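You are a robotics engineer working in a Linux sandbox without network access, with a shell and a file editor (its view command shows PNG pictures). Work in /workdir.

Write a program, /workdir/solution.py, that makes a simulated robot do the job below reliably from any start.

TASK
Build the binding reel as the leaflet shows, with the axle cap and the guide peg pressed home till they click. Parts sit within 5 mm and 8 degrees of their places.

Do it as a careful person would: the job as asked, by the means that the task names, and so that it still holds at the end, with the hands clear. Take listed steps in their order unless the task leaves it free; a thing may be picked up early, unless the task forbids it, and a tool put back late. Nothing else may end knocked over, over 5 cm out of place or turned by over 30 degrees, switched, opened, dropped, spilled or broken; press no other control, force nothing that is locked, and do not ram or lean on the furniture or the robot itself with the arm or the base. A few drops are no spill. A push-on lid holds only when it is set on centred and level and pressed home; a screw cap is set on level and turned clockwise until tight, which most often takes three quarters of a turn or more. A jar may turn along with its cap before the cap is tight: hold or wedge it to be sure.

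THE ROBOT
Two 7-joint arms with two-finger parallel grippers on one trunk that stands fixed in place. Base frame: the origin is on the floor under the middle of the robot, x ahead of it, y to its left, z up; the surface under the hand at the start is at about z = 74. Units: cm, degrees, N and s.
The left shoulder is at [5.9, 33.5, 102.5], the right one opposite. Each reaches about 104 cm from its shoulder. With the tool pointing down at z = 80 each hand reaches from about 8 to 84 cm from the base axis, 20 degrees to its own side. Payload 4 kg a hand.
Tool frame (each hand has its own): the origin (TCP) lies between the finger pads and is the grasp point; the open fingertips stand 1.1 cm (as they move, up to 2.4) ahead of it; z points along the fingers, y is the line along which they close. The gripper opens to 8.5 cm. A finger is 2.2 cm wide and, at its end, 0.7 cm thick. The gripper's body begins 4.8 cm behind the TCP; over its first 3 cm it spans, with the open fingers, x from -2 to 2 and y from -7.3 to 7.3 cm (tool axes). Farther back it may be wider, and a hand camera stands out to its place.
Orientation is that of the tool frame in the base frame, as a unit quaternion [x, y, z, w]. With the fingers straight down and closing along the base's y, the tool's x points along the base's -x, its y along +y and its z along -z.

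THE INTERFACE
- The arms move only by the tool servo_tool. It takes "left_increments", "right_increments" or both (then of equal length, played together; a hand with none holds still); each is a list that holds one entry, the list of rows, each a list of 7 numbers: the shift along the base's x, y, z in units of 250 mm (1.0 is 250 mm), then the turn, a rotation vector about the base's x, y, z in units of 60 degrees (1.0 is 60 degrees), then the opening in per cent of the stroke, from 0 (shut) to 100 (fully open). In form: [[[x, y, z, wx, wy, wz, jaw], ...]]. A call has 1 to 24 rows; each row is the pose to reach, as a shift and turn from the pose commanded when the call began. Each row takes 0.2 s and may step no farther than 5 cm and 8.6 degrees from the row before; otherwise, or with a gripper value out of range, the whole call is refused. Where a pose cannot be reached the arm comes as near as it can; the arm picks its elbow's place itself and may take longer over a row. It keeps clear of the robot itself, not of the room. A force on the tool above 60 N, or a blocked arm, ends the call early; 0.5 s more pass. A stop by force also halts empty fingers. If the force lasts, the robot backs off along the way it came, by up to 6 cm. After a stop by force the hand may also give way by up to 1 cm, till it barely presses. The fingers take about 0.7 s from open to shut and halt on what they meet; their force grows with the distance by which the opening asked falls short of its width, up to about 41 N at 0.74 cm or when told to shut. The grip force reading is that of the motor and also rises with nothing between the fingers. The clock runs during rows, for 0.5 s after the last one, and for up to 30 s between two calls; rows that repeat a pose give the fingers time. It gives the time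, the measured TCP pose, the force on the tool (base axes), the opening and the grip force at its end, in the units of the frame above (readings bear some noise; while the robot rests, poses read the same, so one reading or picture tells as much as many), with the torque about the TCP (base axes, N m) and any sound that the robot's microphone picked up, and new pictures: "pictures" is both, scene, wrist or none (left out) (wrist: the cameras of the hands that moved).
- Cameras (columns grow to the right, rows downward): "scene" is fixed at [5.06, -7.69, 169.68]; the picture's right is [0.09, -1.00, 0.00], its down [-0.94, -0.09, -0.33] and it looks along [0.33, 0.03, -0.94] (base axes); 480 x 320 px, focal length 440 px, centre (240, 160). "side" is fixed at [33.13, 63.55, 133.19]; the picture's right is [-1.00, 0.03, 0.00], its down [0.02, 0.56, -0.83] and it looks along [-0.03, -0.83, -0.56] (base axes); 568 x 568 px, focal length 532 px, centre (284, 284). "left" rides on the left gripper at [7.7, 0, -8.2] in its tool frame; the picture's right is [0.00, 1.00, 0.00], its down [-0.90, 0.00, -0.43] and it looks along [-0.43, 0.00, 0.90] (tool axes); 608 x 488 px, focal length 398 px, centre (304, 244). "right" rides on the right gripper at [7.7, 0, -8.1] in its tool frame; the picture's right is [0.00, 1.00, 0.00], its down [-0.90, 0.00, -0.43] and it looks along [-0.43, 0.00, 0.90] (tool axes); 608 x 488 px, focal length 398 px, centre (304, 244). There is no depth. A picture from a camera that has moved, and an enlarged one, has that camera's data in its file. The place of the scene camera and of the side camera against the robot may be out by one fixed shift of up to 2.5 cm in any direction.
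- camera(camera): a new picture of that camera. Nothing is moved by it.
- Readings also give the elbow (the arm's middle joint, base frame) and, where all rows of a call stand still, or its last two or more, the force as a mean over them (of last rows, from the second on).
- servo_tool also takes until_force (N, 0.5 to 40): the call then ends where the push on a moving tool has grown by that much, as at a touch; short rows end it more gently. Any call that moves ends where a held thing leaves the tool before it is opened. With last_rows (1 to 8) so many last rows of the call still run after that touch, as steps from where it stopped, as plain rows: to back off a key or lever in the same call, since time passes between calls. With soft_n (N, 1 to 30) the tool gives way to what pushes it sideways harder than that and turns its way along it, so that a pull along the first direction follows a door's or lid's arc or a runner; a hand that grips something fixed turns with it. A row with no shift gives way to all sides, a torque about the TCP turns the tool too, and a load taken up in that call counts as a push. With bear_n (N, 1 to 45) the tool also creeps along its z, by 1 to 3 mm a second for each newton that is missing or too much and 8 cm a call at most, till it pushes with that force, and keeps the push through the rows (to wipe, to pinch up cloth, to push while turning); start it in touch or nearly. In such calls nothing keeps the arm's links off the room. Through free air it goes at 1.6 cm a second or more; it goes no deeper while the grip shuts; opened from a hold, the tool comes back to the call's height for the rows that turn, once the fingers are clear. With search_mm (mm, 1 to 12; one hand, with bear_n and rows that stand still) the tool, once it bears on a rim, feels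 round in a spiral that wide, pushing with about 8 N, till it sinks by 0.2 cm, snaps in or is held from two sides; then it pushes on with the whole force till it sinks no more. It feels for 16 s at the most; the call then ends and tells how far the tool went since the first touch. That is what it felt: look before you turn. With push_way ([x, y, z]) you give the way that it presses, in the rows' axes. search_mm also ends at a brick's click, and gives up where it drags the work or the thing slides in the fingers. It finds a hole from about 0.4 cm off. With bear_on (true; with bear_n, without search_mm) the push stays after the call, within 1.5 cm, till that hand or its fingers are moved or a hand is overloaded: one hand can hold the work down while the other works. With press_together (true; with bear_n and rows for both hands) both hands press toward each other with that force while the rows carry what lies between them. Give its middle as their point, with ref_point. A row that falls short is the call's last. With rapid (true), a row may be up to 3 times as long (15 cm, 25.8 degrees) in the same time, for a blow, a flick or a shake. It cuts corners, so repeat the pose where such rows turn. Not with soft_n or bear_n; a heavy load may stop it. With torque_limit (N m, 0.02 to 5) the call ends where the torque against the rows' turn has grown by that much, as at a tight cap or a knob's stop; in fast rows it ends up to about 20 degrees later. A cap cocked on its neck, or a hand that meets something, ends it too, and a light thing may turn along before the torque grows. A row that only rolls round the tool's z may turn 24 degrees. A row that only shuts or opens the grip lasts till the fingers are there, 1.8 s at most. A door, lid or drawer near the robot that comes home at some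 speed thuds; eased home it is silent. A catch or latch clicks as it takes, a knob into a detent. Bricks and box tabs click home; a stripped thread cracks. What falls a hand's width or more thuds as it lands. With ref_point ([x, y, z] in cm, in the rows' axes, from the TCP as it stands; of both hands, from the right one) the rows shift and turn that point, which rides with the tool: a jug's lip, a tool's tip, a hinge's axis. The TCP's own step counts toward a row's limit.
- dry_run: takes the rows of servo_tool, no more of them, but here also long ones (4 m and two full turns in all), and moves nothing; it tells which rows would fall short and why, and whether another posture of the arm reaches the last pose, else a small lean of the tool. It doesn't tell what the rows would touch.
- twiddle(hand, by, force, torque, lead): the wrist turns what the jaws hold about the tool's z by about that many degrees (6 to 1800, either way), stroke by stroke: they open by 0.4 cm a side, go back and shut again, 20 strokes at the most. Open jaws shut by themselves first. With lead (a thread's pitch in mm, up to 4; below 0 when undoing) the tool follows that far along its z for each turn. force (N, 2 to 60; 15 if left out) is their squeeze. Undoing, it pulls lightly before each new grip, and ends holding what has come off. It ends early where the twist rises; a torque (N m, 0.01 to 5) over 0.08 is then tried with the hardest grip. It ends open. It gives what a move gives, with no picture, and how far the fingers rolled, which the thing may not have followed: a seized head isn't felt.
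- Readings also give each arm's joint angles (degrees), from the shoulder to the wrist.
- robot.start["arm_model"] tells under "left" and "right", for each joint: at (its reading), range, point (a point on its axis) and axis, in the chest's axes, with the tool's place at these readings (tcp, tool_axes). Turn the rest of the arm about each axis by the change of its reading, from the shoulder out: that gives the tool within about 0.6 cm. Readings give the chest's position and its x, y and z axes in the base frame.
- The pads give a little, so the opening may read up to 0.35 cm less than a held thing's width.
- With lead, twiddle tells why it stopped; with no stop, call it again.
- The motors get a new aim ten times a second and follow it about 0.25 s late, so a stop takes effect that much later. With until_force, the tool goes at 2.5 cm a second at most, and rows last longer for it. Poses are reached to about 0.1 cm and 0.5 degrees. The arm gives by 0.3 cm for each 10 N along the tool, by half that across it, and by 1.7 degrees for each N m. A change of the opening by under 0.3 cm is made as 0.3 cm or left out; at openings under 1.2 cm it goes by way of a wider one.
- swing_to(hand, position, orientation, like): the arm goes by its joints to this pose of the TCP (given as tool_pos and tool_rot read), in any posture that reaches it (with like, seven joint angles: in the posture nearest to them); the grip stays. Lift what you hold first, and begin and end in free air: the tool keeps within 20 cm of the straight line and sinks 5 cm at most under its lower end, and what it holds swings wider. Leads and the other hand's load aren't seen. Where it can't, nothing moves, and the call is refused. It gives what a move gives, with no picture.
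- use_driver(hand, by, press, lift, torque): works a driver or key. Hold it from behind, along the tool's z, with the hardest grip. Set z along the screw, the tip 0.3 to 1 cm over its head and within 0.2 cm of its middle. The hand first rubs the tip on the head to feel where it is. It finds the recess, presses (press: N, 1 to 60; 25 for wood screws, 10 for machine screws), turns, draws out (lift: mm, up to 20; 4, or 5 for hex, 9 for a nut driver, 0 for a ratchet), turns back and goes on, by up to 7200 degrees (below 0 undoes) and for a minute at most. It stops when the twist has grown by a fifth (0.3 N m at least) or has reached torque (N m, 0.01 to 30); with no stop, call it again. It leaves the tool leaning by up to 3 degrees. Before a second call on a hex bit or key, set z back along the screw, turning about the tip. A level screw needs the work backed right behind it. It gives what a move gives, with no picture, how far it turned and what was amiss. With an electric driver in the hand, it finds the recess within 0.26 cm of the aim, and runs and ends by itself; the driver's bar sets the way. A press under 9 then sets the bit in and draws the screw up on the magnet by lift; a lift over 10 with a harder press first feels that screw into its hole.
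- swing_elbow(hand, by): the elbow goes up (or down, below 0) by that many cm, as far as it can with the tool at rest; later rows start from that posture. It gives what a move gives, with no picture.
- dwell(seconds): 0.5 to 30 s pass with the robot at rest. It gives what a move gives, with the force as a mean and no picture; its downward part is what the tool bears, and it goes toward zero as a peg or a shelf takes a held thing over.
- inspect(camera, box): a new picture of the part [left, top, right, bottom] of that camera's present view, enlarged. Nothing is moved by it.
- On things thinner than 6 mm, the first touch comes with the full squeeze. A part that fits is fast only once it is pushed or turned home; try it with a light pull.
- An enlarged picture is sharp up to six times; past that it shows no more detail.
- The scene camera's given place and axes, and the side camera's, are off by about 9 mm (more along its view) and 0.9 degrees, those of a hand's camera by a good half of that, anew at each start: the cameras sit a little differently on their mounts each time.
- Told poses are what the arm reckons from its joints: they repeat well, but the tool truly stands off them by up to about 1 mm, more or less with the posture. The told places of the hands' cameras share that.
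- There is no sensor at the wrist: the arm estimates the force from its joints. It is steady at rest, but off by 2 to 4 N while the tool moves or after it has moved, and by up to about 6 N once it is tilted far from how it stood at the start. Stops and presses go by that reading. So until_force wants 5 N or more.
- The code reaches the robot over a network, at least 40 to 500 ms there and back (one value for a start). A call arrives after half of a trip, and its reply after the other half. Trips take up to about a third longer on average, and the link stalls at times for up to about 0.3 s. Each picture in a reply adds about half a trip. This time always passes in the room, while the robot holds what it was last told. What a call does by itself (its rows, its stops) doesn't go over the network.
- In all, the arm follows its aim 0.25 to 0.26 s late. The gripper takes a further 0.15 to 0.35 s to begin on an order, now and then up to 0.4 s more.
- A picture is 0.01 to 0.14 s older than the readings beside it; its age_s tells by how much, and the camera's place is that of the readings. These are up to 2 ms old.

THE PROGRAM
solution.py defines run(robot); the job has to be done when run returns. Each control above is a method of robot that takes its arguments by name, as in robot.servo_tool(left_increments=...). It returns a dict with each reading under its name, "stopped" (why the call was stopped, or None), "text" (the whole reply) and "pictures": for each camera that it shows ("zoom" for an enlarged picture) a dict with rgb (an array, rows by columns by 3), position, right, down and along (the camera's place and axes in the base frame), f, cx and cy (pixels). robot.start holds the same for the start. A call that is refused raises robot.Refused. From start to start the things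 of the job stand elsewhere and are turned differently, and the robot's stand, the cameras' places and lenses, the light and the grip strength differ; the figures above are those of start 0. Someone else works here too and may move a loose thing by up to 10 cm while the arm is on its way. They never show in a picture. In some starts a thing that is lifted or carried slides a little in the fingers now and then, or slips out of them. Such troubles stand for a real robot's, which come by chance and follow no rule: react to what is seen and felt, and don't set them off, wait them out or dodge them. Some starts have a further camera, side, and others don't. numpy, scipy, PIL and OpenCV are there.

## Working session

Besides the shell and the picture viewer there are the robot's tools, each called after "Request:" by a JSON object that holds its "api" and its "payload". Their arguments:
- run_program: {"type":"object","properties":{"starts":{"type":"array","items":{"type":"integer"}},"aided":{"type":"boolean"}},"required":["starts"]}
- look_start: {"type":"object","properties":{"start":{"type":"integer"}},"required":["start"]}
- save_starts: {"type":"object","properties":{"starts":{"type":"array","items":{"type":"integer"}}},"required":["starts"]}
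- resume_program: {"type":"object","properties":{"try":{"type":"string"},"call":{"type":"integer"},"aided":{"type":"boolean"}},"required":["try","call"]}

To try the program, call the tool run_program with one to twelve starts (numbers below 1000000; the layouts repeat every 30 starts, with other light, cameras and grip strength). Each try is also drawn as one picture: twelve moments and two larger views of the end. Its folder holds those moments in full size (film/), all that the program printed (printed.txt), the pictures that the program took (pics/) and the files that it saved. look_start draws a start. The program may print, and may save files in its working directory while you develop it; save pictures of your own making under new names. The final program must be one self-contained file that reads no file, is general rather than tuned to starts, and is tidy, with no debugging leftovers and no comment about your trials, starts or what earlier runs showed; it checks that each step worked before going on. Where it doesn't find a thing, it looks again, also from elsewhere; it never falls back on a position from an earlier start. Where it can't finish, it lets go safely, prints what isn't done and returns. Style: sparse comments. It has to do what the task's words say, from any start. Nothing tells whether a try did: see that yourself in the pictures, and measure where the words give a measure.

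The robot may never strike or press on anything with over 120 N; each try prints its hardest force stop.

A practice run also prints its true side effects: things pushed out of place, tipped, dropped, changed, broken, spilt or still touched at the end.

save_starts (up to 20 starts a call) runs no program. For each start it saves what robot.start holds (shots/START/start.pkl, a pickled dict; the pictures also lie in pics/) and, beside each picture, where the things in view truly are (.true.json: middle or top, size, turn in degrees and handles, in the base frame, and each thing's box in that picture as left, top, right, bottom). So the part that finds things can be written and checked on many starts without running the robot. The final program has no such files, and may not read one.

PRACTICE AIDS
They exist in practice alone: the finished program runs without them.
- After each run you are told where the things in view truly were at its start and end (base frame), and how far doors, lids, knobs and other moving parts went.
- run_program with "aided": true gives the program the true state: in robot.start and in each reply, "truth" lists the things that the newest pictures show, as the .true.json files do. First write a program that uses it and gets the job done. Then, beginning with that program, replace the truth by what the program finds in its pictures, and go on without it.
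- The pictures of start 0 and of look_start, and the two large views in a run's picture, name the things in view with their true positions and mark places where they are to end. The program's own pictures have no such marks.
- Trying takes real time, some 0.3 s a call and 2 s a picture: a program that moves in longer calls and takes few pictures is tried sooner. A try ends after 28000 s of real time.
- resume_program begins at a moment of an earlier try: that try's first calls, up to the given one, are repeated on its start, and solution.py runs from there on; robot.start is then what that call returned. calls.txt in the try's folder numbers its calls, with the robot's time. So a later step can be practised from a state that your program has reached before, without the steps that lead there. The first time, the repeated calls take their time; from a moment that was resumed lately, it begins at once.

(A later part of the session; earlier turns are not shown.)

View /tmp/m.png

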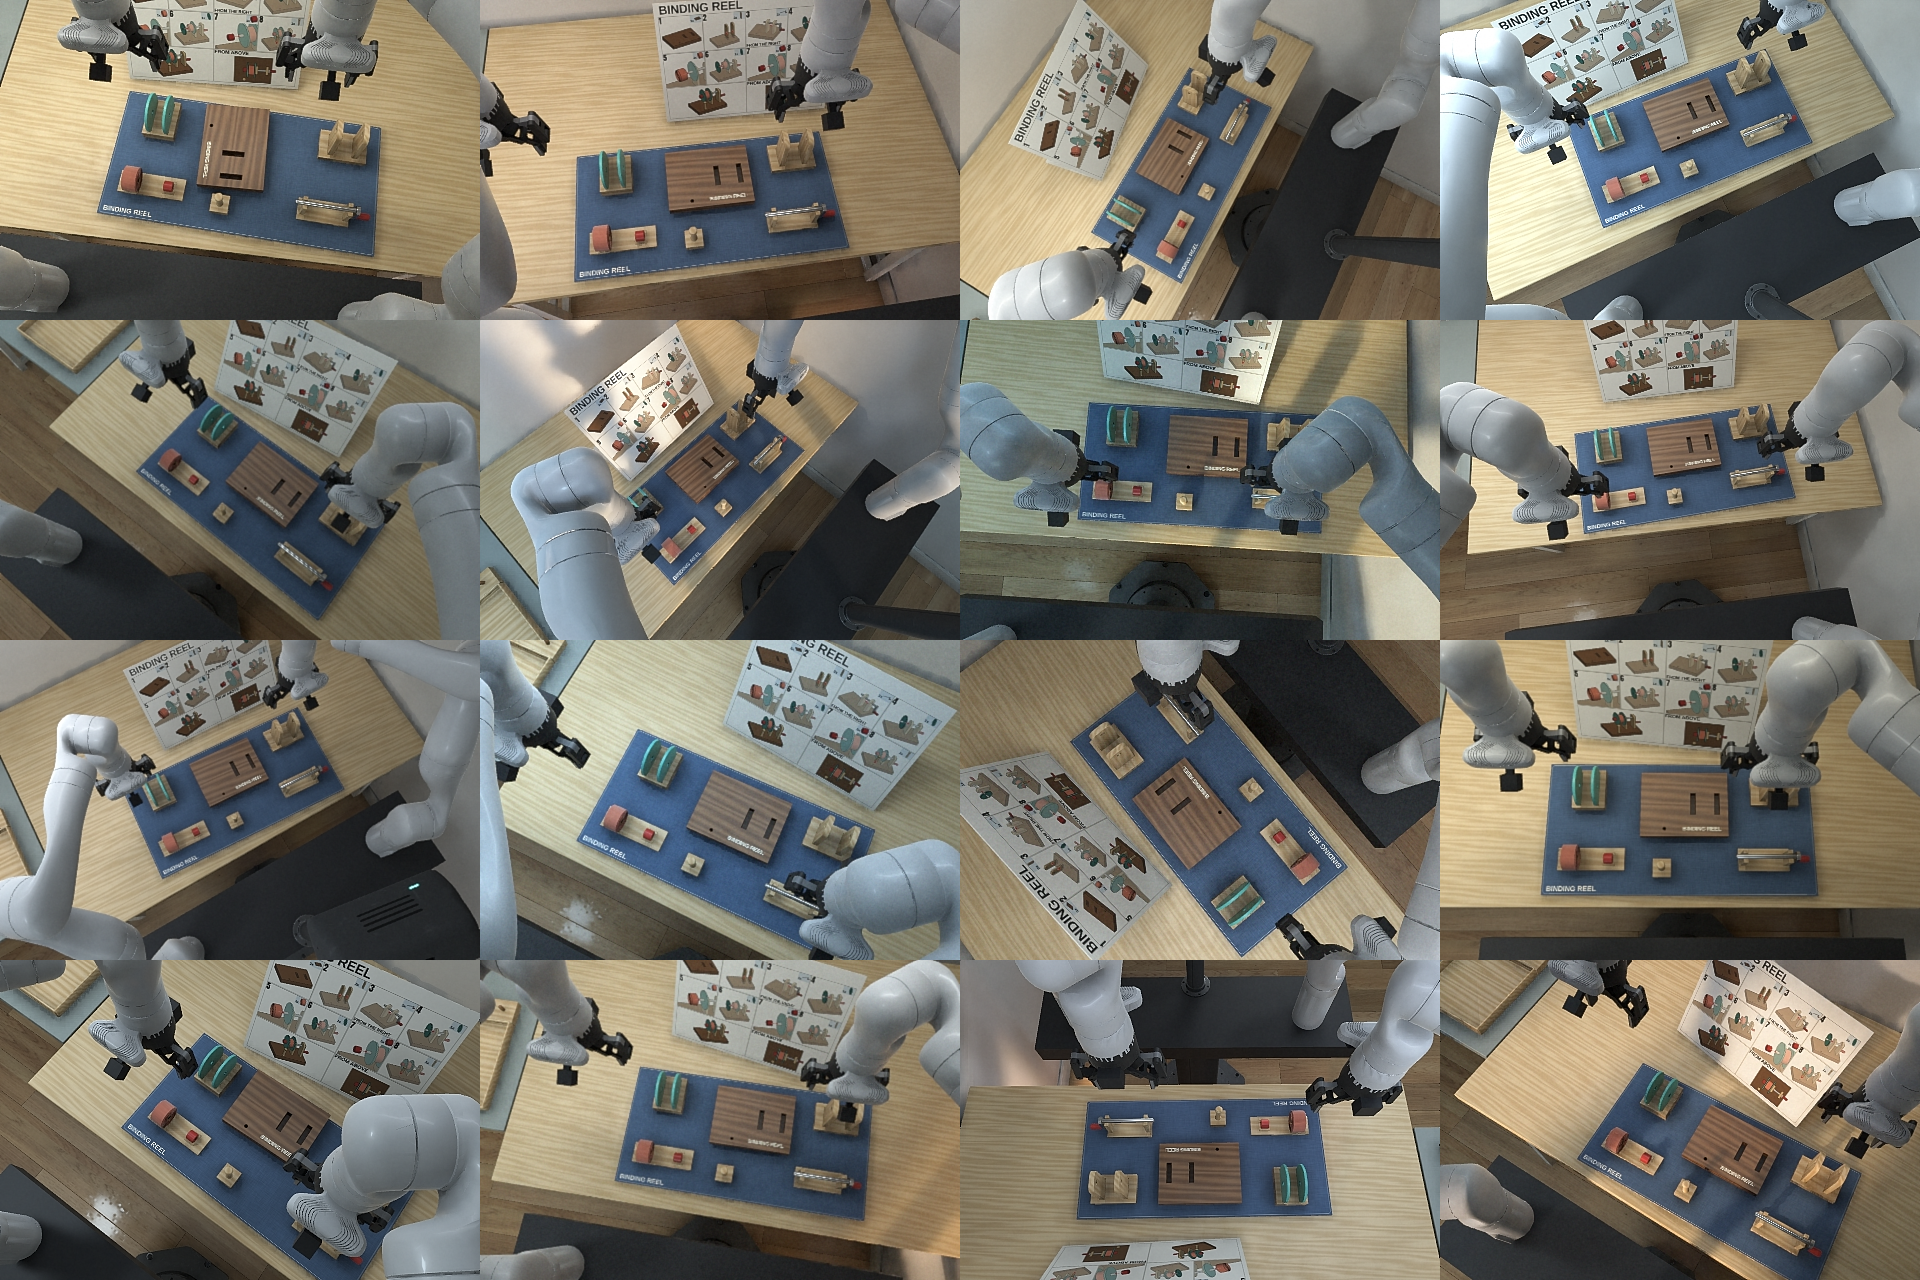

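```bash
cd /workdir; cat > /tmp/rel.py <<'E'
import json,pickle,numpy as np
for s in range(30):
    T={}
    for c in ['scene','side','left','right']:
        for x in json.load(open(f'shots/{s}/pics/000_{c}.true.json'))['things']:
            T[(x['name'],tuple(x['centre']))]=x
    t=list(T.values())
    b=[x for x in t if x['name']=='blue project board'][0]
    # yaw from holders
    a=np.radians(b['yaw']); R=np.array([[np.cos(a),np.sin(a)],[-np.sin(a),np.cos(a)]])
    out=f"{s:2d} B{b['centre']} {b['yaw']:.0f} |"
    for n in ['reel base','upright holder','axle rest','disc holder','roll rest','peg holder','binding reel leaflet']:
        x=[x for x in t if x['name']==n]
        if not x: out+=' none';continue
        x=x[0]
        p=R@(np.array(x['centre'][:2])-b['centre'][:2])
        out+=f" {p[0]:5.1f},{p[1]:5.1f},{x['yaw']-b['yaw']:.0f} |"
    print(out, sorted(set(x['name'] for x in t))[16:], len(t), set(tuple(x['size']) for x in t if x['name'] in('reel disc','coral binding roll','reel upright')))
E
python3 /tmp/rel.py
```

```text
 0 B[37.2, -5.5, 74.4] -93 |  -3.0,  4.2,-86 |  22.0,  8.7,0 |  19.1, -7.4,0 | -21.1,  8.3,0 | -19.9, -7.7,0 |  -3.9, -9.5,0 | -12.0, 30.3,6 | [] 16 {(8.9, 8.9, 0.6), (5.5, 5.5, 3.2), (1.2, 5.0, 11.2)}
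 1 B[45.4, 10.7, 74.4] -91 |   1.0,  5.0,0 |  22.0,  8.6,0 |  19.1, -7.4,0 | -21.0,  8.3,0 | -19.9, -7.6,0 |  -3.9, -9.6,0 |  13.1, 32.4,0 | [] 16 {(8.9, 8.9, 0.6), (5.5, 5.5, 3.2), (1.2, 5.0, 11.2)}
 2 B[46.1, 1.6, 74.4] -89 |   1.0,  5.0,0 |  22.1,  8.4,0 |  19.0, -7.5,0 | -21.0,  8.6,0 | -20.0, -7.5,0 |  -4.1, -9.5,0 | none [] 15 {(8.9, 8.9, 0.6), (5.5, 5.5, 3.2), (1.2, 5.0, 11.2)}
 3 B[42.4, -1.6, 74.4] -92 |   1.0,  5.0,0 |  22.1,  8.5,0 |  19.1, -7.5,0 | -20.9,  8.6,0 | -20.0, -7.4,0 |  -4.0, -9.4,0 | -13.1, 28.8,2 | [] 16 {(8.9, 8.9, 0.6), (5.5, 5.5, 3.2), (1.2, 5.0, 11.2)}
 4 B[47.1, 0.5, 74.4] -92 |   1.0,  5.0,0 |  22.0,  8.6,0 |  19.1, -7.4,0 | -21.0,  8.5,0 | -20.0, -7.5,0 |  -4.0, -9.4,0 | -11.3, 30.4,7 | [] 16 {(8.9, 8.9, 0.6), (5.5, 5.5, 3.2), (1.2, 5.0, 11.2)}
 5 B[52.1, -1.7, 74.4] -92 |   0.9,  4.9,0 |  21.9,  8.6,0 |  19.1, -7.4,0 | -21.0,  8.4,0 | -19.9, -7.6,0 |  -4.0, -9.5,0 |   1.2, 30.0,3 | [] 16 {(8.9, 8.9, 0.6), (5.5, 5.5, 3.2), (1.2, 5.0, 11.2)}
 6 B[53.1, -14.2, 74.4] -90 |   1.0,  5.0,0 |  21.9,  8.6,0 |  19.0, -7.4,0 | -21.1,  8.4,0 | -20.0, -7.6,0 |  -4.0, -9.5,0 |  -5.8, 29.6,-7 | [] 16 {(8.9, 8.9, 0.6), (5.5, 5.5, 3.2), (1.2, 5.0, 11.2)}
 7 B[56.6, -5.5, 74.4] -87 |   1.0,  5.1,0 |  22.0,  8.6,0 |  19.0, -7.5,0 | -21.0,  8.5,0 | -20.0, -7.5,0 |  -4.0, -9.5,0 | none [] 15 {(8.9, 8.9, 0.6), (5.5, 5.5, 3.2), (1.2, 5.0, 11.2)}
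 8 B[41.9, -1.9, 74.4] -93 |   1.0,  5.0,0 |  22.0,  8.4,0 |  18.9, -7.6,0 | -21.0,  8.6,0 | -20.0, -7.5,0 |  -4.1, -9.5,0 |   6.8, 31.2,1 | [] 16 {(8.9, 8.9, 0.6), (5.5, 5.5, 3.2), (1.2, 5.0, 11.2)}
 9 B[53.1, 8.4, 74.4] -89 |   1.0,  5.0,0 |  22.1,  8.4,0 |  19.1, -7.5,0 | -21.0,  8.5,0 | -19.9, -7.6,0 |  -4.0, -9.5,0 | none [] 15 {(8.9, 8.9, 0.6), (5.5, 5.5, 3.2), (1.2, 5.0, 11.2)}
10 B[41.5, 13.1, 74.4] -90 |   1.0,  5.0,0 |  21.9,  8.6,0 |  19.0, -7.4,0 | -21.1,  8.4,0 | -20.0, -7.6,0 |  -4.0, -9.5,0 |  10.7, 28.8,5 | [] 16 {(8.9, 8.9, 0.6), (5.5, 5.5, 3.2), (1.2, 5.0, 11.2)}
11 B[40.8, 2.9, 74.4] -90 |   1.0,  5.0,0 |  22.0,  8.5,0 |  19.0, -7.5,0 | -21.0,  8.6,0 | -20.0, -7.4,0 |  -4.0, -9.5,0 |  -3.1, 30.0,-6 | [] 16 {(8.9, 8.9, 0.6), (5.5, 5.5, 3.2), (1.2, 5.0, 11.2)}
12 B[52.2, 0.0, 74.4] -91 |  -3.4,  7.6,2 |  22.0,  8.4,0 |  18.9, -7.6,0 | -21.1,  8.6,0 | -20.1, -7.5,0 |  -4.1, -9.5,0 |  -1.7, 31.1,8 | [] 16 {(8.9, 8.9, 0.6), (5.5, 5.5, 3.2), (1.2, 5.0, 11.2)}
13 B[43.1, -5.3, 74.4] -90 |   1.0,  5.0,0 |  22.0,  8.5,0 |  19.0, -7.5,0 | -21.0,  8.4,0 | -20.0, -7.6,0 |  -4.0, -9.6,0 |  -1.9, 31.4,-11 | [] 16 {(8.9, 8.9, 0.6), (5.5, 5.5, 3.2), (1.2, 5.0, 11.2)}
14 B[48.3, 1.9, 74.4] -89 |   1.1,  5.0,0 |  22.0,  8.3,0 |  19.0, -7.6,0 | -21.0,  8.6,0 | -20.0, -7.4,0 |  -4.1, -9.5,0 |  12.6, 30.4,1 | [] 16 {(8.9, 8.9, 0.6), (5.5, 5.5, 3.2), (1.2, 5.0, 11.2)}
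15 B[41.8, -1.3, 74.4] -88 |   1.0,  5.0,0 |  22.0,  8.4,0 |  18.9, -7.6,0 | -21.0,  8.5,0 | -20.1, -7.5,0 |  -4.0, -9.6,0 |  -5.5, 33.3,-15 | [] 16 {(8.9, 8.9, 0.6), (5.5, 5.5, 3.2), (1.2, 5.0, 11.2)}
16 B[47.1, -7.7, 74.4] -90 |  -2.4,  6.9,191 |  22.0,  8.6,0 |  19.1, -7.5,0 | -21.0,  8.4,0 | -19.9, -7.6,0 |  -3.9, -9.5,0 |   1.3, 31.4,-12 | [] 16 {(8.9, 8.9, 0.6), (5.5, 5.5, 3.2), (1.2, 5.0, 11.2)}
17 B[41.2, 6.2, 74.4] -92 |   1.0,  5.0,0 |  21.9,  8.8,0 |  19.1, -7.3,0 | -21.0,  8.4,0 | -19.9, -7.6,0 |  -3.9, -9.5,0 |   4.0, 31.6,-5 | [] 16 {(8.9, 8.9, 0.6), (5.5, 5.5, 3.2), (1.2, 5.0, 11.2)}
18 B[51.5, 7.8, 74.4] -88 |   1.0,  5.0,0 |  22.0,  8.4,0 |  18.9, -7.6,0 | -21.0,  8.5,0 | -20.1, -7.5,0 |  -4.0, -9.5,0 |  -0.8, 29.7,-7 | [] 16 {(8.9, 8.9, 0.6), (5.5, 5.5, 3.2), (1.2, 5.0, 11.2)}
19 B[41.9, 10.2, 74.4] -92 |   1.0,  5.0,0 |  22.0,  8.6,0 |  19.1, -7.4,0 | -21.0,  8.6,0 | -20.0, -7.5,0 |  -4.0, -9.4,0 |   2.7, 31.7,-4 | [] 16 {(8.9, 8.9, 0.6), (5.5, 5.5, 3.2), (1.2, 5.0, 11.2)}
20 B[52.6, 1.8, 74.4] -92 |   0.9,  5.0,0 |  21.9,  8.5,0 |  19.0, -7.5,0 | -21.0,  8.5,0 | -20.1, -7.5,0 |  -4.0, -9.5,0 |   3.4, 31.5,1 | [] 16 {(8.9, 8.9, 0.6), (5.5, 5.5, 3.2), (1.2, 5.0, 11.2)}
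21 B[56.7, 6.1, 74.4] -91 |  -1.2,  6.9,4 |  22.0,  8.6,0 |  19.0, -7.4,0 | -21.1,  8.5,0 | -20.0, -7.5,0 |  -4.0, -9.5,0 | none [] 15 {(8.9, 8.9, 0.6), (5.5, 5.5, 3.2), (1.2, 5.0, 11.2)}
22 B[55.7, -4.7, 74.4] -89 |   1.0,  5.1,0 |  22.1,  8.5,0 |  19.0, -7.5,0 | -21.0,  8.6,0 | -20.0, -7.5,0 |  -4.0, -9.4,0 |  -1.2, 31.7,11 | [] 16 {(8.9, 8.9, 0.6), (5.5, 5.5, 3.2), (1.2, 5.0, 11.2)}
23 B[41.7, 0.4, 74.4] -88 |   1.0,  5.0,0 |  21.9,  8.5,0 |  19.0, -7.5,0 | -21.0,  8.4,0 | -20.0, -7.6,0 |  -4.0, -9.6,0 |  -7.1, 31.7,8 | [] 16 {(8.9, 8.9, 0.6), (5.5, 5.5, 3.2), (1.2, 5.0, 11.2)}
24 B[46.4, -2.9, 74.4] -92 |   2.2,  7.7,2 |  21.9,  8.6,0 |  19.0, -7.4,0 | -21.0,  8.5,0 | -20.1, -7.5,0 |  -4.0, -9.4,0 |  -1.7, 32.5,-11 | [] 16 {(8.9, 8.9, 0.6), (5.5, 5.5, 3.2), (1.2, 5.0, 11.2)}
25 B[51.8, -0.2, 74.4] -87 |   1.0,  5.0,0 |  22.0,  8.6,0 |  19.0, -7.4,0 | -21.0,  8.4,0 | -19.9, -7.6,0 |  -3.9, -9.5,0 |   5.8, 30.9,-4 | [] 16 {(8.9, 8.9, 0.6), (5.5, 5.5, 3.2), (1.2, 5.0, 11.2)}
26 B[57.7, -4.2, 74.4] -92 |   3.3,  6.4,-4 |  22.0,  8.6,0 |  19.1, -7.4,0 | -21.0,  8.4,0 | -19.9, -7.6,0 |  -3.9, -9.5,0 |   8.3, 30.8,-4 | [] 16 {(8.9, 8.9, 0.6), (5.5, 5.5, 3.2), (1.2, 5.0, 11.2)}
27 B[43.0, -9.4, 74.4] -89 |   1.0,  5.0,0 |  22.1,  8.4,0 |  19.0, -7.6,0 | -21.0,  8.6,0 | -20.0, -7.4,0 |  -4.1, -9.4,0 |  -2.5, 29.2,0 | [] 16 {(8.9, 8.9, 0.6), (5.5, 5.5, 3.2), (1.2, 5.0, 11.2)}
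28 B[56.4, -9.6, 74.4] -91 |   1.0,  4.9,0 |  22.1,  8.4,0 |  19.0, -7.6,0 | -21.0,  8.5,0 | -20.0, -7.4,0 |  -3.9, -9.6,0 | none [] 15 {(8.9, 8.9, 0.6), (5.5, 5.5, 3.2), (1.2, 5.0, 11.2)}
29 B[47.5, -3.6, 74.4] -89 |  -4.4,  6.3,-5 |  22.1,  8.4,0 |  19.0, -7.5,0 | -21.0,  8.6,0 | -20.0, -7.5,0 |  -4.1, -9.5,0 | -10.9, 28.7,0 | [] 16 {(8.9, 8.9, 0.6), (5.5, 5.5, 3.2), (1.2, 5.0, 11.2)}
```

Request:
{"api": "look_start", "payload": {"start": 1}}

```text
t: 0.0
left_tool_pos: [45.66, 42.95, 107.4]
left_tool_rot: [0.0, 1.0, 0.0, 0.001]
left_wrist_force: [0.0, 0.0, 0.0]
left_ft_torque: [0.0, 0.0, 0.0]
left_opening: 8.5
left_grasp_force: 0.1
left_joint angles: [4.2, 13.7, 24.1, 86.5, -5.7, 80.9, -159.8]
left_elbow: [16.2, 32.81, 143.31]
right_tool_pos: [45.47, -7.04, 109.66]
right_tool_rot: [0.0, 1.0, -0.001, 0.0]
right_wrist_force: [0.0, 0.0, 0.0]
right_ft_torque: [0.0, 0.0, 0.0]
right_opening: 8.5
right_grasp_force: 0.0
right_joint angles: [22.7, 23.3, -17.3, 68.9, 6.8, 88.8, 141.2]
right_elbow: [21.41, -27.19, 141.22]
chest position: [-0.0, 0.01, 102.48]
chest axes: [[1.0, 0.0, 0.0], [0.0, 1.0, 0.0], [0.0, 0.0, 1.0]]
pictures: runs/003_start1/pics/000_scene.png, runs/003_start1/pics/000_right.png, runs/003_start1/pics/000_left.png, runs/003_start1/pics/000_side.png
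```

```bash
mkdir -p /workdir/dev; cd /workdir; cat > solution.py <<'E'
import numpy as np, os
from scipy.spatial.transform import Rotation as Rot

def move(robot, st, hand, pos, R=None, jaw=100, **kw):
    p0=np.array(st[hand+'_tool_pos']); R0=Rot.from_quat(st[hand+'_tool_rot'])
    d=np.array(pos)-p0
    rv=np.zeros(3) if R is None else (R*R0.inv()).as_rotvec(degrees=True)
    n=int(max(np.linalg.norm(d)/4, np.linalg.norm(rv)/7))+1
    rows=[list(d*(i+1)/n/25)+list(rv*(i+1)/n/60)+[jaw] for i in range(n)]
    return robot.servo_tool(**{hand+'_increments':[rows]},**kw)

def run(robot):
    print(os.getcwd(), os.listdir('.'), os.path.exists('/workdir/dev'))
    st=robot.start
    print([m for m in dir(robot) if not m.startswith('_')])
    D=Rot.from_quat([0,1,0,0])
    st=move(robot,st,'right',[45,-35,110],D)
    print(st['text'])
    print({k:v for k,v in st.items() if k not in('text','pictures','truth')})
    r=robot.camera(camera='scene')
    print(r['text'])
    for box in ([170,0,330,125],[170,0,260,65],[250,0,340,65],[170,55,260,125],[250,55,340,125]):
        r=robot.inspect(camera='scene',box=box)
        print(r['text'], {k:(v.shape if k=='rgb' else v) for k,v in r['pictures']['zoom'].items()})
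    st=move(robot,st,'right',[58,-3,105],Rot.from_euler('y',-35,degrees=True)*D,pictures='wrist')
    print(st['text'])
E
```

```text
(no output)
```

Request:
{"api": "run_program", "payload": {"starts": [1], "aided": true}}

```text
start 1: the program ran to its end; ended at 6 s after 8 calls; force stops 0; side effects: none; picture: runs/004_start1/film.png
truly, at the start (base frame, cm): reel base middle [50.4, 9.6, 76.1], turned -91.0 degrees; reel upright middle [53.7, -8.6, 80.8], turned -91.0 degrees; reel upright middle [53.6, -14.2, 80.8], turned -91.0 degrees; crank axle middle [37.6, -9.8, 79.0], turned -89.0 degrees; reel disc middle [54.1, 33.6, 79.6], turned 2.0 degrees; reel disc middle [54.1, 29.6, 79.6], turned 2.0 degrees; coral binding roll middle [38.2, 34.7, 78.3], turned 63.0 degrees; axle cap middle [38.1, 26.7, 76.8], turned 168.0 degrees; guide peg middle [35.9, 14.8, 79.0], turned -91.0 degrees; axle rest middle [37.7, -8.3, 78.0], turned -91.0 degrees; disc holder middle [54.1, 31.6, 76.1], turned -91.0 degrees; roll rest middle [38.1, 30.7, 75.3], turned -91.0 degrees; upright holder middle [53.6, -11.4, 75.6], turned -91.0 degrees; blue project board middle [45.4, 10.7, 74.4], turned -91.0 degrees; peg holder middle [35.9, 14.8, 75.8], turned -91.0 degrees; binding reel leaflet middle [77.6, -3.0, 87.3], turned -91.0 degrees
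truly, at the end (base frame, cm): reel base middle [50.4, 9.6, 76.1], turned -91.0 degrees; reel upright middle [53.7, -8.6, 80.8], turned -91.0 degrees; reel upright middle [53.6, -14.2, 80.8], turned -91.0 degrees; crank axle middle [37.6, -9.8, 79.0], turned -89.0 degrees; reel disc middle [54.1, 33.6, 79.6], turned 2.0 degrees; reel disc middle [54.1, 29.6, 79.6], turned 2.0 degrees; coral binding roll middle [38.2, 34.7, 78.3], turned 63.0 degrees; axle cap middle [38.1, 26.7, 76.8], turned 168.0 degrees; guide peg middle [35.9, 14.8, 79.0], turned -91.0 degrees; binding reel leaflet middle [77.6, -3.0, 87.3], turned -91.0 degrees; upright holder middle [53.6, -11.4, 75.6], turned -91.0 degrees; disc holder middle [54.1, 31.6, 76.1], turned -91.0 degrees; roll rest middle [38.1, 30.7, 75.3], turned -91.0 degrees; axle rest middle [37.7, -8.3, 78.0], turned -91.0 degrees; blue project board middle [45.4, 10.7, 74.4], turned -91.0 degrees; peg holder middle [35.9, 14.8, 75.8], turned -91.0 degrees
.3], 'right_elbow': [13.79, -38.3, 143.51], "right joints allow a turn about the tool's z of": [360.0, 0.0], 'chest position': [-0.0, 0.01, 102.48], 'chest axes': [[1.0, 0.0, 0.0], [0.0, 1.0, 0.0], [0.0, 0.0, 1.0]]}
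taken
2.56 times; it has an f, cx and cy of its own {'position': array([  7.5 ,  14.42, 171.13]), 'right': array([-0.14  , -0.9902,  0.    ]), 'down': array([-0.8848,  0.1251, -0.4488]), 'along': array([ 0.4444, -0.0628, -0.8936]), 'f': 1125.4, 'cx': 214.4, 'cy': 409.6, 'age_s': 0.099, 'rgb': (320, 480, 3)}
4.92 times; it has an f, cx and cy of its own {'position': array([  7.5 ,  14.42, 171.13]), 'right': array([-0.14  , -0.9902,  0.    ]), 'down': array([-0.8848,  0.1251, -0.4488]), 'along': array([ 0.4444, -0.0628, -0.8936]), 'f': 2164.2, 'cx': 363.1, 'cy': 787.7, 'age_s': 0.076, 'rgb': (320, 480, 3)}
4.92 times; it has an f, cx and cy of its own {'position': array([  7.5 ,  14.42, 171.13]), 'right': array([-0.14  , -0.9902,  0.    ]), 'down': array([-0.8848,  0.1251, -0.4488]), 'along': array([ 0.4444, -0.0628, -0.8936]), 'f': 2164.2, 'cx': -30.8, 'cy': 787.7, 'age_s': 0.085, 'rgb': (320, 480, 3)}
4.57 times; it has an f, cx and cy of its own {'position': array([  7.5 ,  14.42, 171.13]), 'right': array([-0.14  , -0.9902,  0.    ]), 'down': array([-0.8848,  0.1251, -0.4488]), 'along': array([ 0.4444, -0.0628, -0.8936]), 'f': 2009.6, 'cx': 354.3, 'cy': 480.0, 'age_s': 0.085, 'rgb': (320, 480, 3)}
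4.57 times; it has an f, cx and cy of its own {'position': array([  7.5 ,  14.42, 171.13]), 'right': array([-0.14  , -0.9902,  0.    ]), 'down': array([-0.8848,  0.1251, -0.4488]), 'along': array([ 0.4444, -0.0628, -0.8936]), 'f': 2009.6, 'cx': -11.4, 'cy': 480.0, 'age_s': 0.094, 'rgb': (320, 480, 3)}
t: 5.9
left_tool_pos: [45.65, 42.94, 107.41]
left_tool_rot: [0.0, 1.0, 0.0, 0.001]
left_wrist_force: [0.6, 0.1, -0.3]
left_ft_torque: [0.03, -0.02, 0.05]
left_opening: 8.5
left_grasp_force: 0.1
left_joint angles: [4.2, 13.7, 24.1, 86.5, -5.6, 80.9, -159.8]
left_elbow: [16.2, 32.8, 143.3]
right_tool_pos: [57.95, -2.91, 104.94]
right_tool_rot: [0.002, 0.954, -0.003, 0.298]
right_wrist_force: [2.9, 1.6, 0.7]
right_ft_torque: [-0.16, 0.28, -0.14]
right_opening: 8.5
right_grasp_force: 0.1
right_joint angles: [21.2, 25.9, -30.4, 86.6, 48.1, 54.4, 109.9]
right_elbow: [23.11, -26.98, 140.52]
right joints allow a turn about the tool's z of: [360.0, -70.0]
chest position: [-0.0, 0.01, 102.48]
chest axes: [[1.0, 0.0, 0.0], [0.0, 1.0, 0.0001], [0.0, -0.0001, 1.0]]
```

```bash
cd /workdir; ls -R runs/004_start1; head -c 2500 runs/004_start1/printed.txt; cat runs/004_start1/calls.txt; python3 -c "
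from PIL import Image
import glob
fs=sorted(glob.glob('runs/004_start1/pics/*zoom*.png'))
W=Image.new('RGB',(960*2,640*2))
for i,f in enumerate(fs[1:5]):
    W.paste(Image.open(f).resize((960,640),Image.LANCZOS),((i%2)*960,(i//2)*640))
W.save('/tmp/m.png')"
```

```text
runs/004_start1:
calls.txt
film
film.png
pics
printed.txt
solution.py

runs/004_start1/film:
00_0s.png
01_0s.png
02_0s.png
03_2s.png
04_2s.png
05_2s.png
06_2s.png
07_2s.png
08_2s.png
09_6s.png
10_6s.png
11_6s.png

runs/004_start1/pics:
000_left.json
000_left.png
000_right.json
000_right.png
000_scene.json
000_scene.png
000_side.json
000_side.png
002_scene.json
002_scene.png
003_zoom.json
003_zoom.png
004_zoom.json
004_zoom.png
005_zoom.json
005_zoom.png
006_zoom.json
006_zoom.png
007_zoom.json
007_zoom.png
008_right.json
008_right.png
/workdir/runs/004_start1 ['.link', 'solution.py', 'printed.txt', 'pics'] True
['Refused', 'start']
t: 2.2
left_tool_pos: [45.66, 42.95, 107.39]
left_tool_rot: [0.0, 1.0, 0.0, 0.001]
left_wrist_force: [0.4, -0.1, -0.4]
left_ft_torque: [0.09, 0.0, 0.01]
left_opening: 8.5
left_grasp_force: 0.1
left_joint angles: [4.1, 13.7, 24.1, 86.4, -5.7, 81.0, -159.8]
left_elbow: [16.3, 32.91, 143.3]
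right_tool_pos: [45.02, -34.99, 110.04]
right_tool_rot: [-0.001, 1.0, 0.001, 0.0]
right_wrist_force: [1.2, 1.4, 0.1]
right_ft_torque: [-0.11, 0.23, -0.08]
right_opening: 8.5
right_grasp_force: 0.0
right_joint angles: [-30.0, 13.5, -34.9, 83.6, 7.6, 85.3, 175.3]
right_elbow: [13.79, -38.3, 143.51]
right joints allow a turn about the tool's z of: [360.0, 0.0]
chest position: [-0.0, 0.01, 102.48]
chest axes: [[1.0, 0.0, 0.0], [0.0, 1.0, 0.0], [0.0, 0.0, 1.0]]
{'stopped': None, 't': 2.2, 'left_tool_pos': [45.66, 42.95, 107.39], 'left_tool_rot': [0.0, 1.0, 0.0, 0.001], 'left_wrist_force': [0.4, -0.1, -0.4], 'left_ft_torque': [0.09, 0.0, 0.01], 'left_opening': 8.5, 'left_grasp_force': 0.1, 'left_joint angles': [4.1, 13.7, 24.1, 86.4, -5.7, 81.0, -159.8], 'left_elbow': [16.3, 32.91, 143.3], 'right_tool_pos': [45.02, -34.99, 110.04], 'right_tool_rot': [-0.001, 1.0, 0.001, 0.0], 'right_wrist_force': [1.2, 1.4, 0.1], 'right_ft_torque': [-0.11, 0.23, -0.08], 'right_opening': 8.5, 'right_grasp_force': 0.0, 'right_joint angles': [-30.0, 13.5, -34.9, 83.6, 7.6, 85.3, 175.3], 'right_elbow': [13.79, -38.3, 143.51], "right joints allow a turn about the tool's z of": [360.0, 0.0], 'chest position': [-0.0, 0.01, 102.48], 'chest axes': [[1.0, 0.0, 0.0], [0.0, 1.0, 0.0], [0.0, 0.0, 1.0]]}
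taken
2.56 times; it has an f, cx and cy of its own {'position': array([  7.5 ,  14.42, 171.13]), 'right': array([-0.14  , -0.9902,  0.    ]), 'down': array([-0.8848,  0.1251, -0.4488]), 'along': array([ 0.4444, -0.0628, -0.8936]), 'f': 1125.4, 'cx': 214.4, 'cy': 409.6, 'age_s': 0.099, 'rgb': (320, 480, 3)}
4.92 times; it has an f, cx and cy of its own {'position': array([  7.5 ,  14.42, 171.13]), 'right': array([-0.14  , -0.9902,  0.    ]), 'down': array([-0.8848,  0.1251, -0.4488]), 'along': array([ 0.4444, -0.0628, -0.8936]), 'f': 2164.2, 'cx': 363.1, 'cy': 787.7, 'age_s': 0.076, 'rgb': (320, 480, 3)}
4.92 times; it has an f, cx and cy of its own {'position': array([  7.5 ,  14.42, 171.13]), 'right': array([-0.14  , -0.9902,  0.    ]), 'down': array([-0.8848,  0.1251, -0.4488]), 'along': array([ 0.4444, -0.061 2.2 s servo_tool
2 2.4 s camera
3 2.6 s inspect
4 2.8 s inspect
5 3.0 s inspect
6 3.2 s inspect
7 3.4 s inspect
8 5.9 s servo_tool
```

View /tmp/m.png

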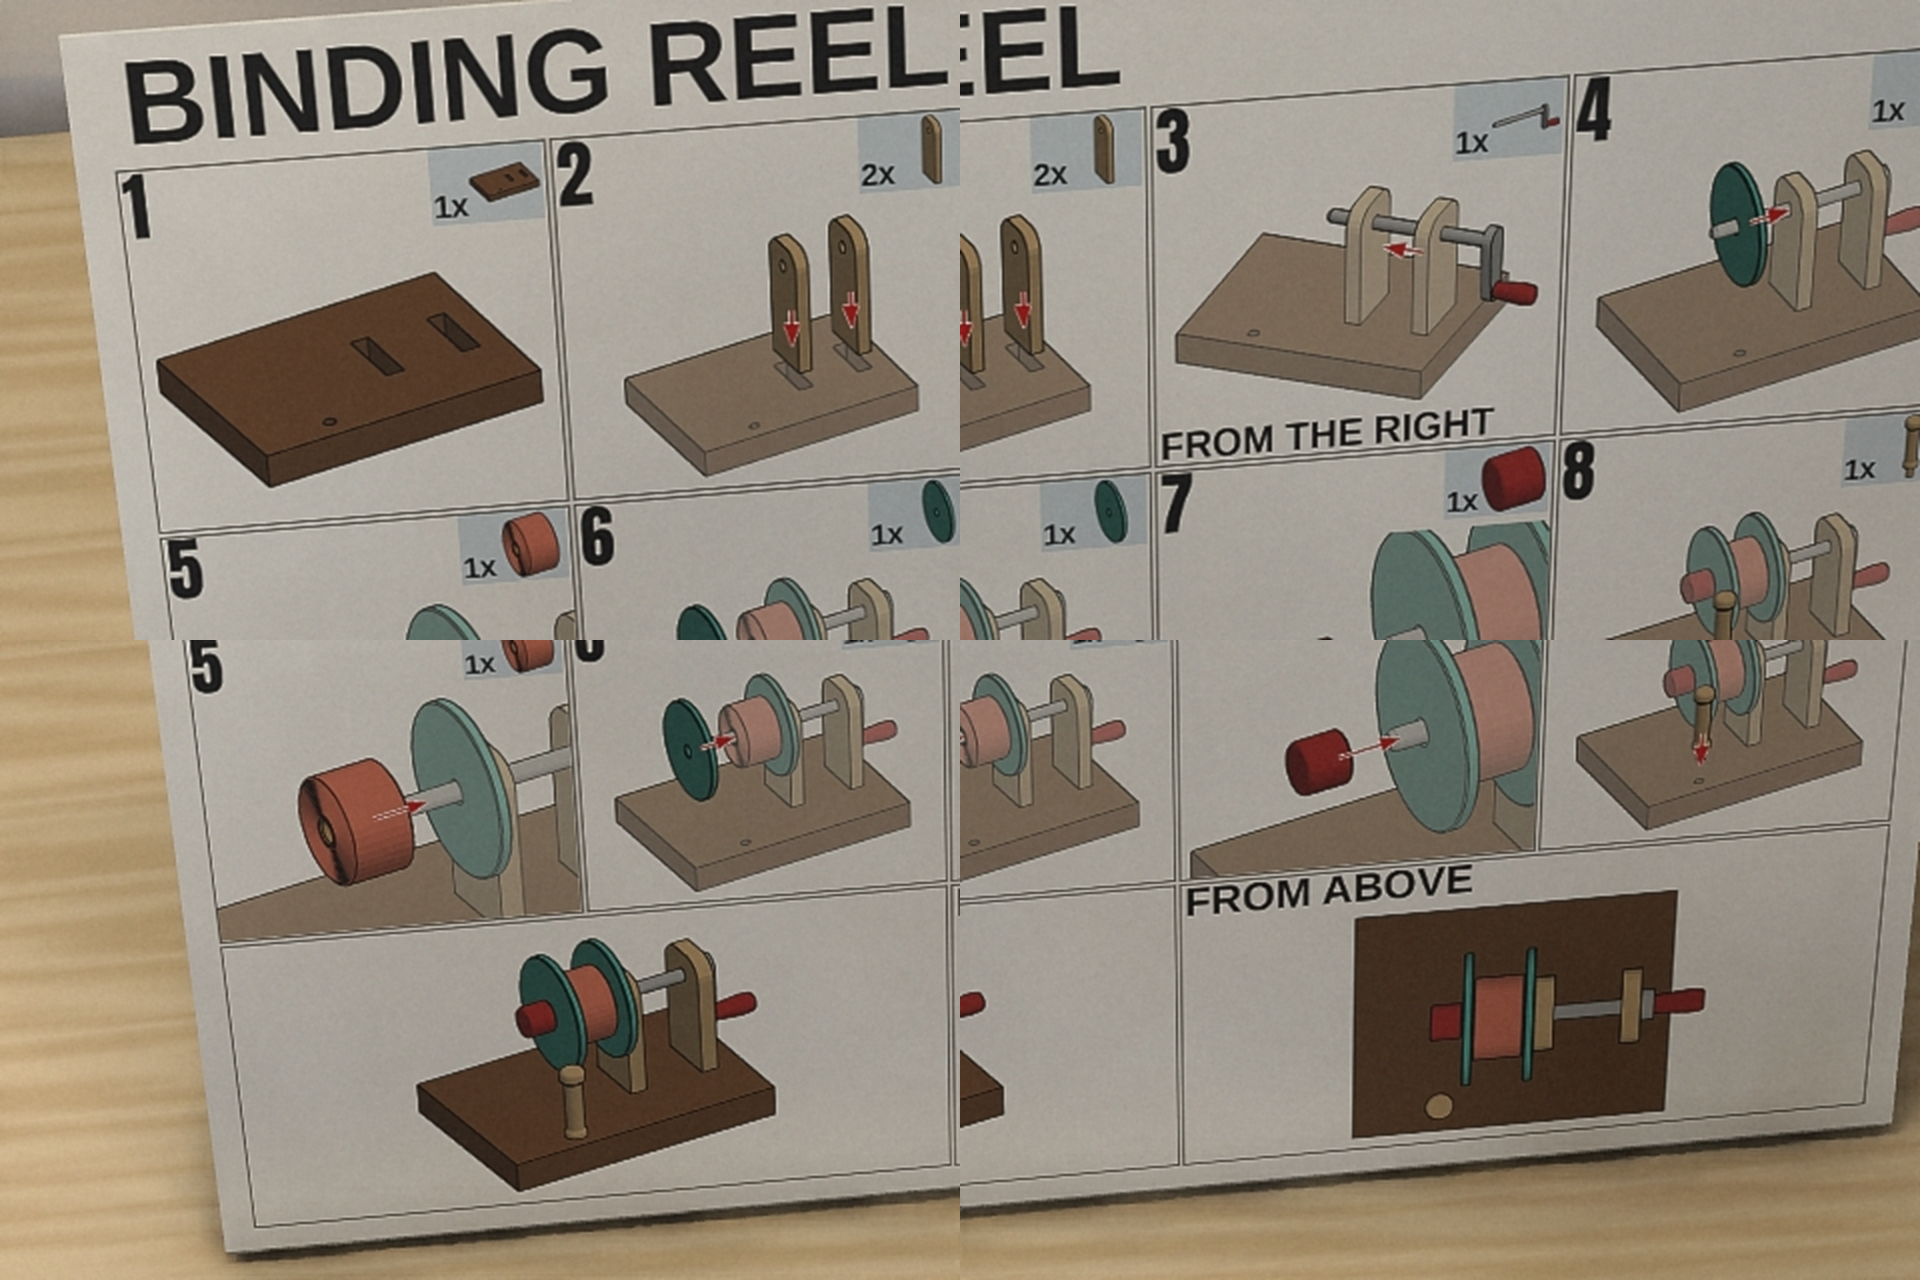

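```bash
cd /workdir; cat > dev/probe.py <<'E'
import numpy as np, os, pickle
from scipy.spatial.transform import Rotation as Rot
D=Rot.from_quat([0,1,0,0])
def Rz(a): return Rot.from_euler('z',a,degrees=True)
def Ry(a): return Rot.from_euler('y',a,degrees=True)
def Rx(a): return Rot.from_euler('x',a,degrees=True)
class P:
    def __init__(s,robot):
        s.r=robot; s.st=robot.start
        s.p={h:np.array(s.st[h+'_tool_pos']) for h in('left','right')}
        s.R={h:Rot.from_quat(s.st[h+'_tool_rot']) for h in('left','right')}
        s.j={h:s.st[h+'_opening']/8.5*100 for h in('left','right')}
    def move(s,hand,pos=None,R=None,jaw=None,step=4,hold=0,**kw):
        if jaw is not None: s.j[hand]=jaw
        pos=s.p[hand] if pos is None else np.array(pos,float); R=s.R[hand] if R is None else R
        d=pos-s.p[hand]; rv=(R*s.R[hand].inv()).as_rotvec(degrees=True)
        n=int(max(np.linalg.norm(d)/step, np.linalg.norm(rv)/8))+1
        rows=[list(d*(i+1)/n/25)+list(rv*(i+1)/n/60)+[min(100,s.j[hand])] for i in range(n)]
        rows+=[rows[-1]]*hold
        s.st=s.r.servo_tool(**{hand+'_increments':[rows]},**kw)
        s.p[hand]=pos; s.R[hand]=R
        e=np.array(s.st[hand+'_tool_pos'])-pos
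        if s.st['stopped'] or np.linalg.norm(e)>0.4: print('!!',s.st['stopped'],e, s.st['text'][:300])
        return s.st
    def view(s,hand,target,R,dist,zoom=None):
        c=np.array([7.7,0,-8.15]); a=np.array([-0.4314,0,0.9022])
        pos=np.array(target)-R.apply(c+a*dist)
        print(hand,pos.round(1))
        st=s.move(hand,pos,R,pictures='wrist',hold=1)
        if zoom:
            w,h=304/zoom,244/zoom
            s.r.inspect(camera=hand,box=[int(304-w),int(244-h),int(304+w),int(244+h)])
        return st
E
cat > solution.py <<'E'
import sys; sys.path.insert(0,'/workdir/dev')
from probe import *
def run(robot):
    p=P(robot)
    print(robot.start['truth'])
    p.view('right',[53.6,-11.4,80],D,27,2)
    p.view('right',[53.6,-11.4,81],Rz(60)*Ry(-25)*D,27,2)
    p.view('right',[37.6,-9.8,79],Rz(60)*Ry(-15)*D,27,1.5)
    p.view('right',[37.6,-9.8,79],Ry(-25)*D,27,1.5)
    p.view('right',[37.6,-9.8,79],Ry(25)*D,27,1.5)
    p.view('right',[35.9,14.8,79],Ry(-25)*D,27,3)
    p.view('right',[50.4,4,77.4],Ry(20)*D,25,2)
    p.move('right',[45,-20,105],D)
    p.view('left',[54.1,31.6,79],D,27,2)
    p.view('left',[54.1,31.6,79],Rz(-70)*Ry(-25)*D,27,2)
    p.view('left',[38.1,30.7,77],Rz(-70)*Ry(-25)*D,27,2)
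    p.view('left',[38.1,30.7,77],Ry(-25)*D,25,2)
    p.view('left',[38.1,30.7,77],Rz(70)*Ry(-25)*D,25,2)
    p.view('left',[38.1,30.7,77],Ry(25)*D,25,2)
    print(p.st['truth'])
E
```

```text
(no output)
```

Request:
{"api": "run_program", "payload": {"starts": [1], "aided": true}}

```text
start 1: the program ran to its end; ended at 35 s after 27 calls; force stops 0; side effects: none; picture: runs/005_start1/film.png
truly, at the start (base frame, cm): reel base middle [50.4, 9.6, 76.1], turned -91.0 degrees; reel upright middle [53.7, -8.6, 80.8], turned -91.0 degrees; reel upright middle [53.6, -14.2, 80.8], turned -91.0 degrees; crank axle middle [37.6, -9.8, 79.0], turned -89.0 degrees; reel disc middle [54.1, 33.6, 79.6], turned 2.0 degrees; reel disc middle [54.1, 29.6, 79.6], turned 2.0 degrees; coral binding roll middle [38.2, 34.7, 78.3], turned 63.0 degrees; axle cap middle [38.1, 26.7, 76.8], turned 168.0 degrees; guide peg middle [35.9, 14.8, 79.0], turned -91.0 degrees; axle rest middle [37.7, -8.3, 78.0], turned -91.0 degrees; disc holder middle [54.1, 31.6, 76.1], turned -91.0 degrees; roll rest middle [38.1, 30.7, 75.3], turned -91.0 degrees; upright holder middle [53.6, -11.4, 75.6], turned -91.0 degrees; blue project board middle [45.4, 10.7, 74.4], turned -91.0 degrees; peg holder middle [35.9, 14.8, 75.8], turned -91.0 degrees; binding reel leaflet middle [77.6, -3.0, 87.3], turned -91.0 degrees
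truly, at the end (base frame, cm): reel base middle [50.4, 9.6, 76.1], turned -91.0 degrees; reel upright middle [53.7, -8.6, 80.8], turned -91.0 degrees; reel upright middle [53.6, -14.2, 80.8], turned -91.0 degrees; crank axle middle [37.6, -9.8, 79.0], turned -89.0 degrees; reel disc middle [54.1, 33.6, 79.6], turned 2.0 degrees; reel disc middle [54.1, 29.6, 79.6], turned 2.0 degrees; coral binding roll middle [38.2, 34.7, 78.3], turned 63.0 degrees; axle cap middle [38.1, 26.7, 76.8], turned 168.0 degrees; guide peg middle [35.9, 14.8, 79.0], turned -91.0 degrees; roll rest middle [38.1, 30.7, 75.3], turned -91.0 degrees; disc holder middle [54.1, 31.6, 76.1], turned -91.0 degrees; axle rest middle [37.7, -8.3, 78.0], turned -91.0 degrees; upright holder middle [53.6, -11.4, 75.6], turned -91.0 degrees; peg holder middle [35.9, 14.8, 75.8], turned -91.0 degrees; blue project board middle [45.4, 10.7, 74.4], turned -91.0 degrees; binding reel leaflet middle [77.6, -3.0, 87.3], turned -91.0 degrees
 None [-2.90185654 13.14        0.66085899] t: 35.1
left_tool_pos: [38.49, 43.84, 92.02]
left_tool_rot: [0.63, 0.594, -0.483, -0.131]
left_wrist_force: [2.2, -0.8, 0.3]
left_ft_torque: [-0.15, 0.27, -0.16]
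left_opening: 8.5
left_grasp_force: 0.0
left_joint angles: [-35.3, 60.0, -27.1, 67.8, 6.1, 114.6, -79.6]
left_elbow: [35.28, 54.49, 123.82
[{'name': 'reel base', 'centre': [50.4, 9.6, 76.1], 'size': [20.0, 15.0, 2.6], 'yaw': -91.0, 'tilt': 0, 'foot_top_z': [74.8, 77.4]}, {'name': 'reel upright', 'centre': [53.7, -8.6, 80.8], 'size': [1.2, 5.0, 11.2], 'yaw': -91.0, 'tilt': 0, 'foot_top_z': [75.2, 86.4]}, {'name': 'reel upright', 'centre': [53.6, -14.2, 80.8], 'size': [1.2, 5.0, 11.2], 'yaw': -91.0, 'tilt': 0, 'foot_top_z': [75.2, 86.4]}, {'name': 'crank axle', 'centre': [37.6, -9.8, 79.0], 'size': [5.9, 2.1, 16.8], 'yaw': -89.0, 'tilt': 90, 'foot_top_z': [76.1, 82.0]}, {'name': 'reel disc', 'centre': [54.1, 33.6, 79.6], 'size': [8.9, 8.9, 0.6], 'yaw': 2.0, 'tilt': 90, 'foot_top_z': [75.2, 84.1]}, {'name': 'reel disc', 'centre': [54.1, 29.6, 79.6], 'size': [8.9, 8.9, 0.6], 'yaw': 2.0, 'tilt': 90, 'foot_top_z': [75.2, 84.1]}, {'name': 'coral binding roll', 'centre': [38.2, 34.7, 78.3], 'size': [5.5, 5.5, 3.2], 'yaw': 63.0, 'tilt': 90, 'foot_top_z': [75.6, 81.1]}, {'name': 'axle cap', 'centre': [38.1, 26.7, 76.8], 'size': [2.3, 2.3, 2.0], 'yaw': 168.0, 'tilt': 90, 'foot_top_z': [75.6, 77.9]}, {'name': 'guide peg', 'centre': [35.9, 14.8, 79.0], 'size': [1.8, 1.8, 7.2], 'yaw': -91.0, 'tilt': 0, 'foot_top_z': [75.4, 82.6]}, {'name': 'roll rest', 'centre': [38.1, 30.7, 75.3], 'size': [15.0, 5.0, 1.1], 'yaw': -91.0, 'tilt': 0, 'foot_top_z': [74.8, 75.8]}, {'name': 'disc holder', 'centre': [54.1, 31.6, 76.1], 'size': [7.5, 9.0, 2.6], 'yaw': -91.0, 'tilt': 0, 'foot_top_z': [74.8, 77.4]}, {'name': 'axle rest', 'centre': [37.7, -8.3, 78.0], 'size': [11.5, 5.0, 6.4], 'yaw': -91.0, 'tilt': 0, 'foot_top_z': [74.8, 81.2]}, {'name': 'upright holder', 'centre': [53.6, -11.4, 75.6], 'size':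 [11.0, 7.0, 1.6], 'yaw': -91.0, 'tilt': 0, 'foot_top_z': [74.8, 76.4]}, {'name': 'peg holder', 'centre': [35.9, 14.8, 75.8], 'size': [4.0, 4.0, 2.0], 'yaw': -91.0, 'tilt': 0, 'foot_top_z': [74.8, 76.8]}, {'name': 'blue project board', 'centre': [45.4, 10.7, 74.4], 'size': [62.0, 31.0, 0.8], 'yaw': -91.0, 'tilt': 0, 'foot_top_z': [74.0, 74.8]}, {'name': 'binding reel leaflet', 'centre': [77.6, -3.0, 87.3], 'size': [42.0, 19.3, 26.5], 'yaw': -91.0, 'tilt': 0, 'foot_top_z': [74.0, 100.5]}]
```

```bash
cd /workdir; cat > dev/mont.py <<'E'
import sys,glob
from PIL import Image, ImageDraw
def mont(fs,out='/tmp/m.png',cols=3,w=608,h=488):
    n=len(fs); rows=(n+cols-1)//cols
    W=Image.new('RGB',(w*min(cols,n),h*rows))
    for i,f in enumerate(fs):
        im=Image.open(f).convert('RGB'); s=min(w/im.width,h/im.height)
        im=im.resize((int(im.width*s),int(im.height*s)),Image.LANCZOS)
        ImageDraw.Draw(im).text((4,4),'/'.join(f.split('/')[-3::2]),fill=(255,255,0))
        W.paste(im,((i%cols)*w,(i//cols)*h))
    W.save(out)
if __name__=='__main__':
    a=sys.argv[1:]; cols=3; sc=1
    while a[0].startswith('-'):
        if a[0]=='-c': cols=int(a[1])
        if a[0]=='-s': sc=float(a[1])
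        a=a[2:]
    mont(a,cols=cols,w=int(608*sc),h=int(488*sc))
E
cut -c1-200 runs/005_start1/printed.txt | grep -v '^\[' | grep -v '^left_'; python3 dev/mont.py $(ls runs/005_start1/pics/*zoom.png | head -12)
```

```text
right [ 49.7 -11.4  96.2]
right [ 48.4 -20.4  94. ]
!! stopped in row 9 (right hand): the arm was blocked (upper arm on something outside); the commanded pose is now the measured one [0.09415517 3.51118167 0.58770693] t: 5.1
right_tool
right [ 33.6 -16.7  93.6]
!! None [0.0842917  3.51563668 0.60468774] t: 7.0
right_to
right [27.2 -9.8 92. ]
!! None [0.07831033 3.5        0.60770693] t: 9.8
right_too
right [40.9 -9.8 95.4]
!! None [0.08753343 3.54       0.60088218] t: 12.4
right_t
right [25.5 14.8 92. ]
!! None [0.08831033 3.56       0.59770693] t: 15.2
right_t
right [52.4  4.  92. ]
!! None [-2.14784843  4.41        0.61859566] t: 18.3
right_to
!! None [-2.24  4.38  0.57] t: 21.3
right_to
left [50.2 31.6 95.2]
left [50.5 41.4 92. ]
left [34.5 40.5 90. ]
left [29.2 30.7 88.8]
!! None [2.83377558 4.97       0.63841367] t: 30.4
l
left [35.1 22.4 88.8]
!! None [-2.8815698  13.14801836  0.67841367] t: 31.8
left [41.4 30.7 91.4]
!! None [-2.90185654 13.14        0.66085899] t: 35.1
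```

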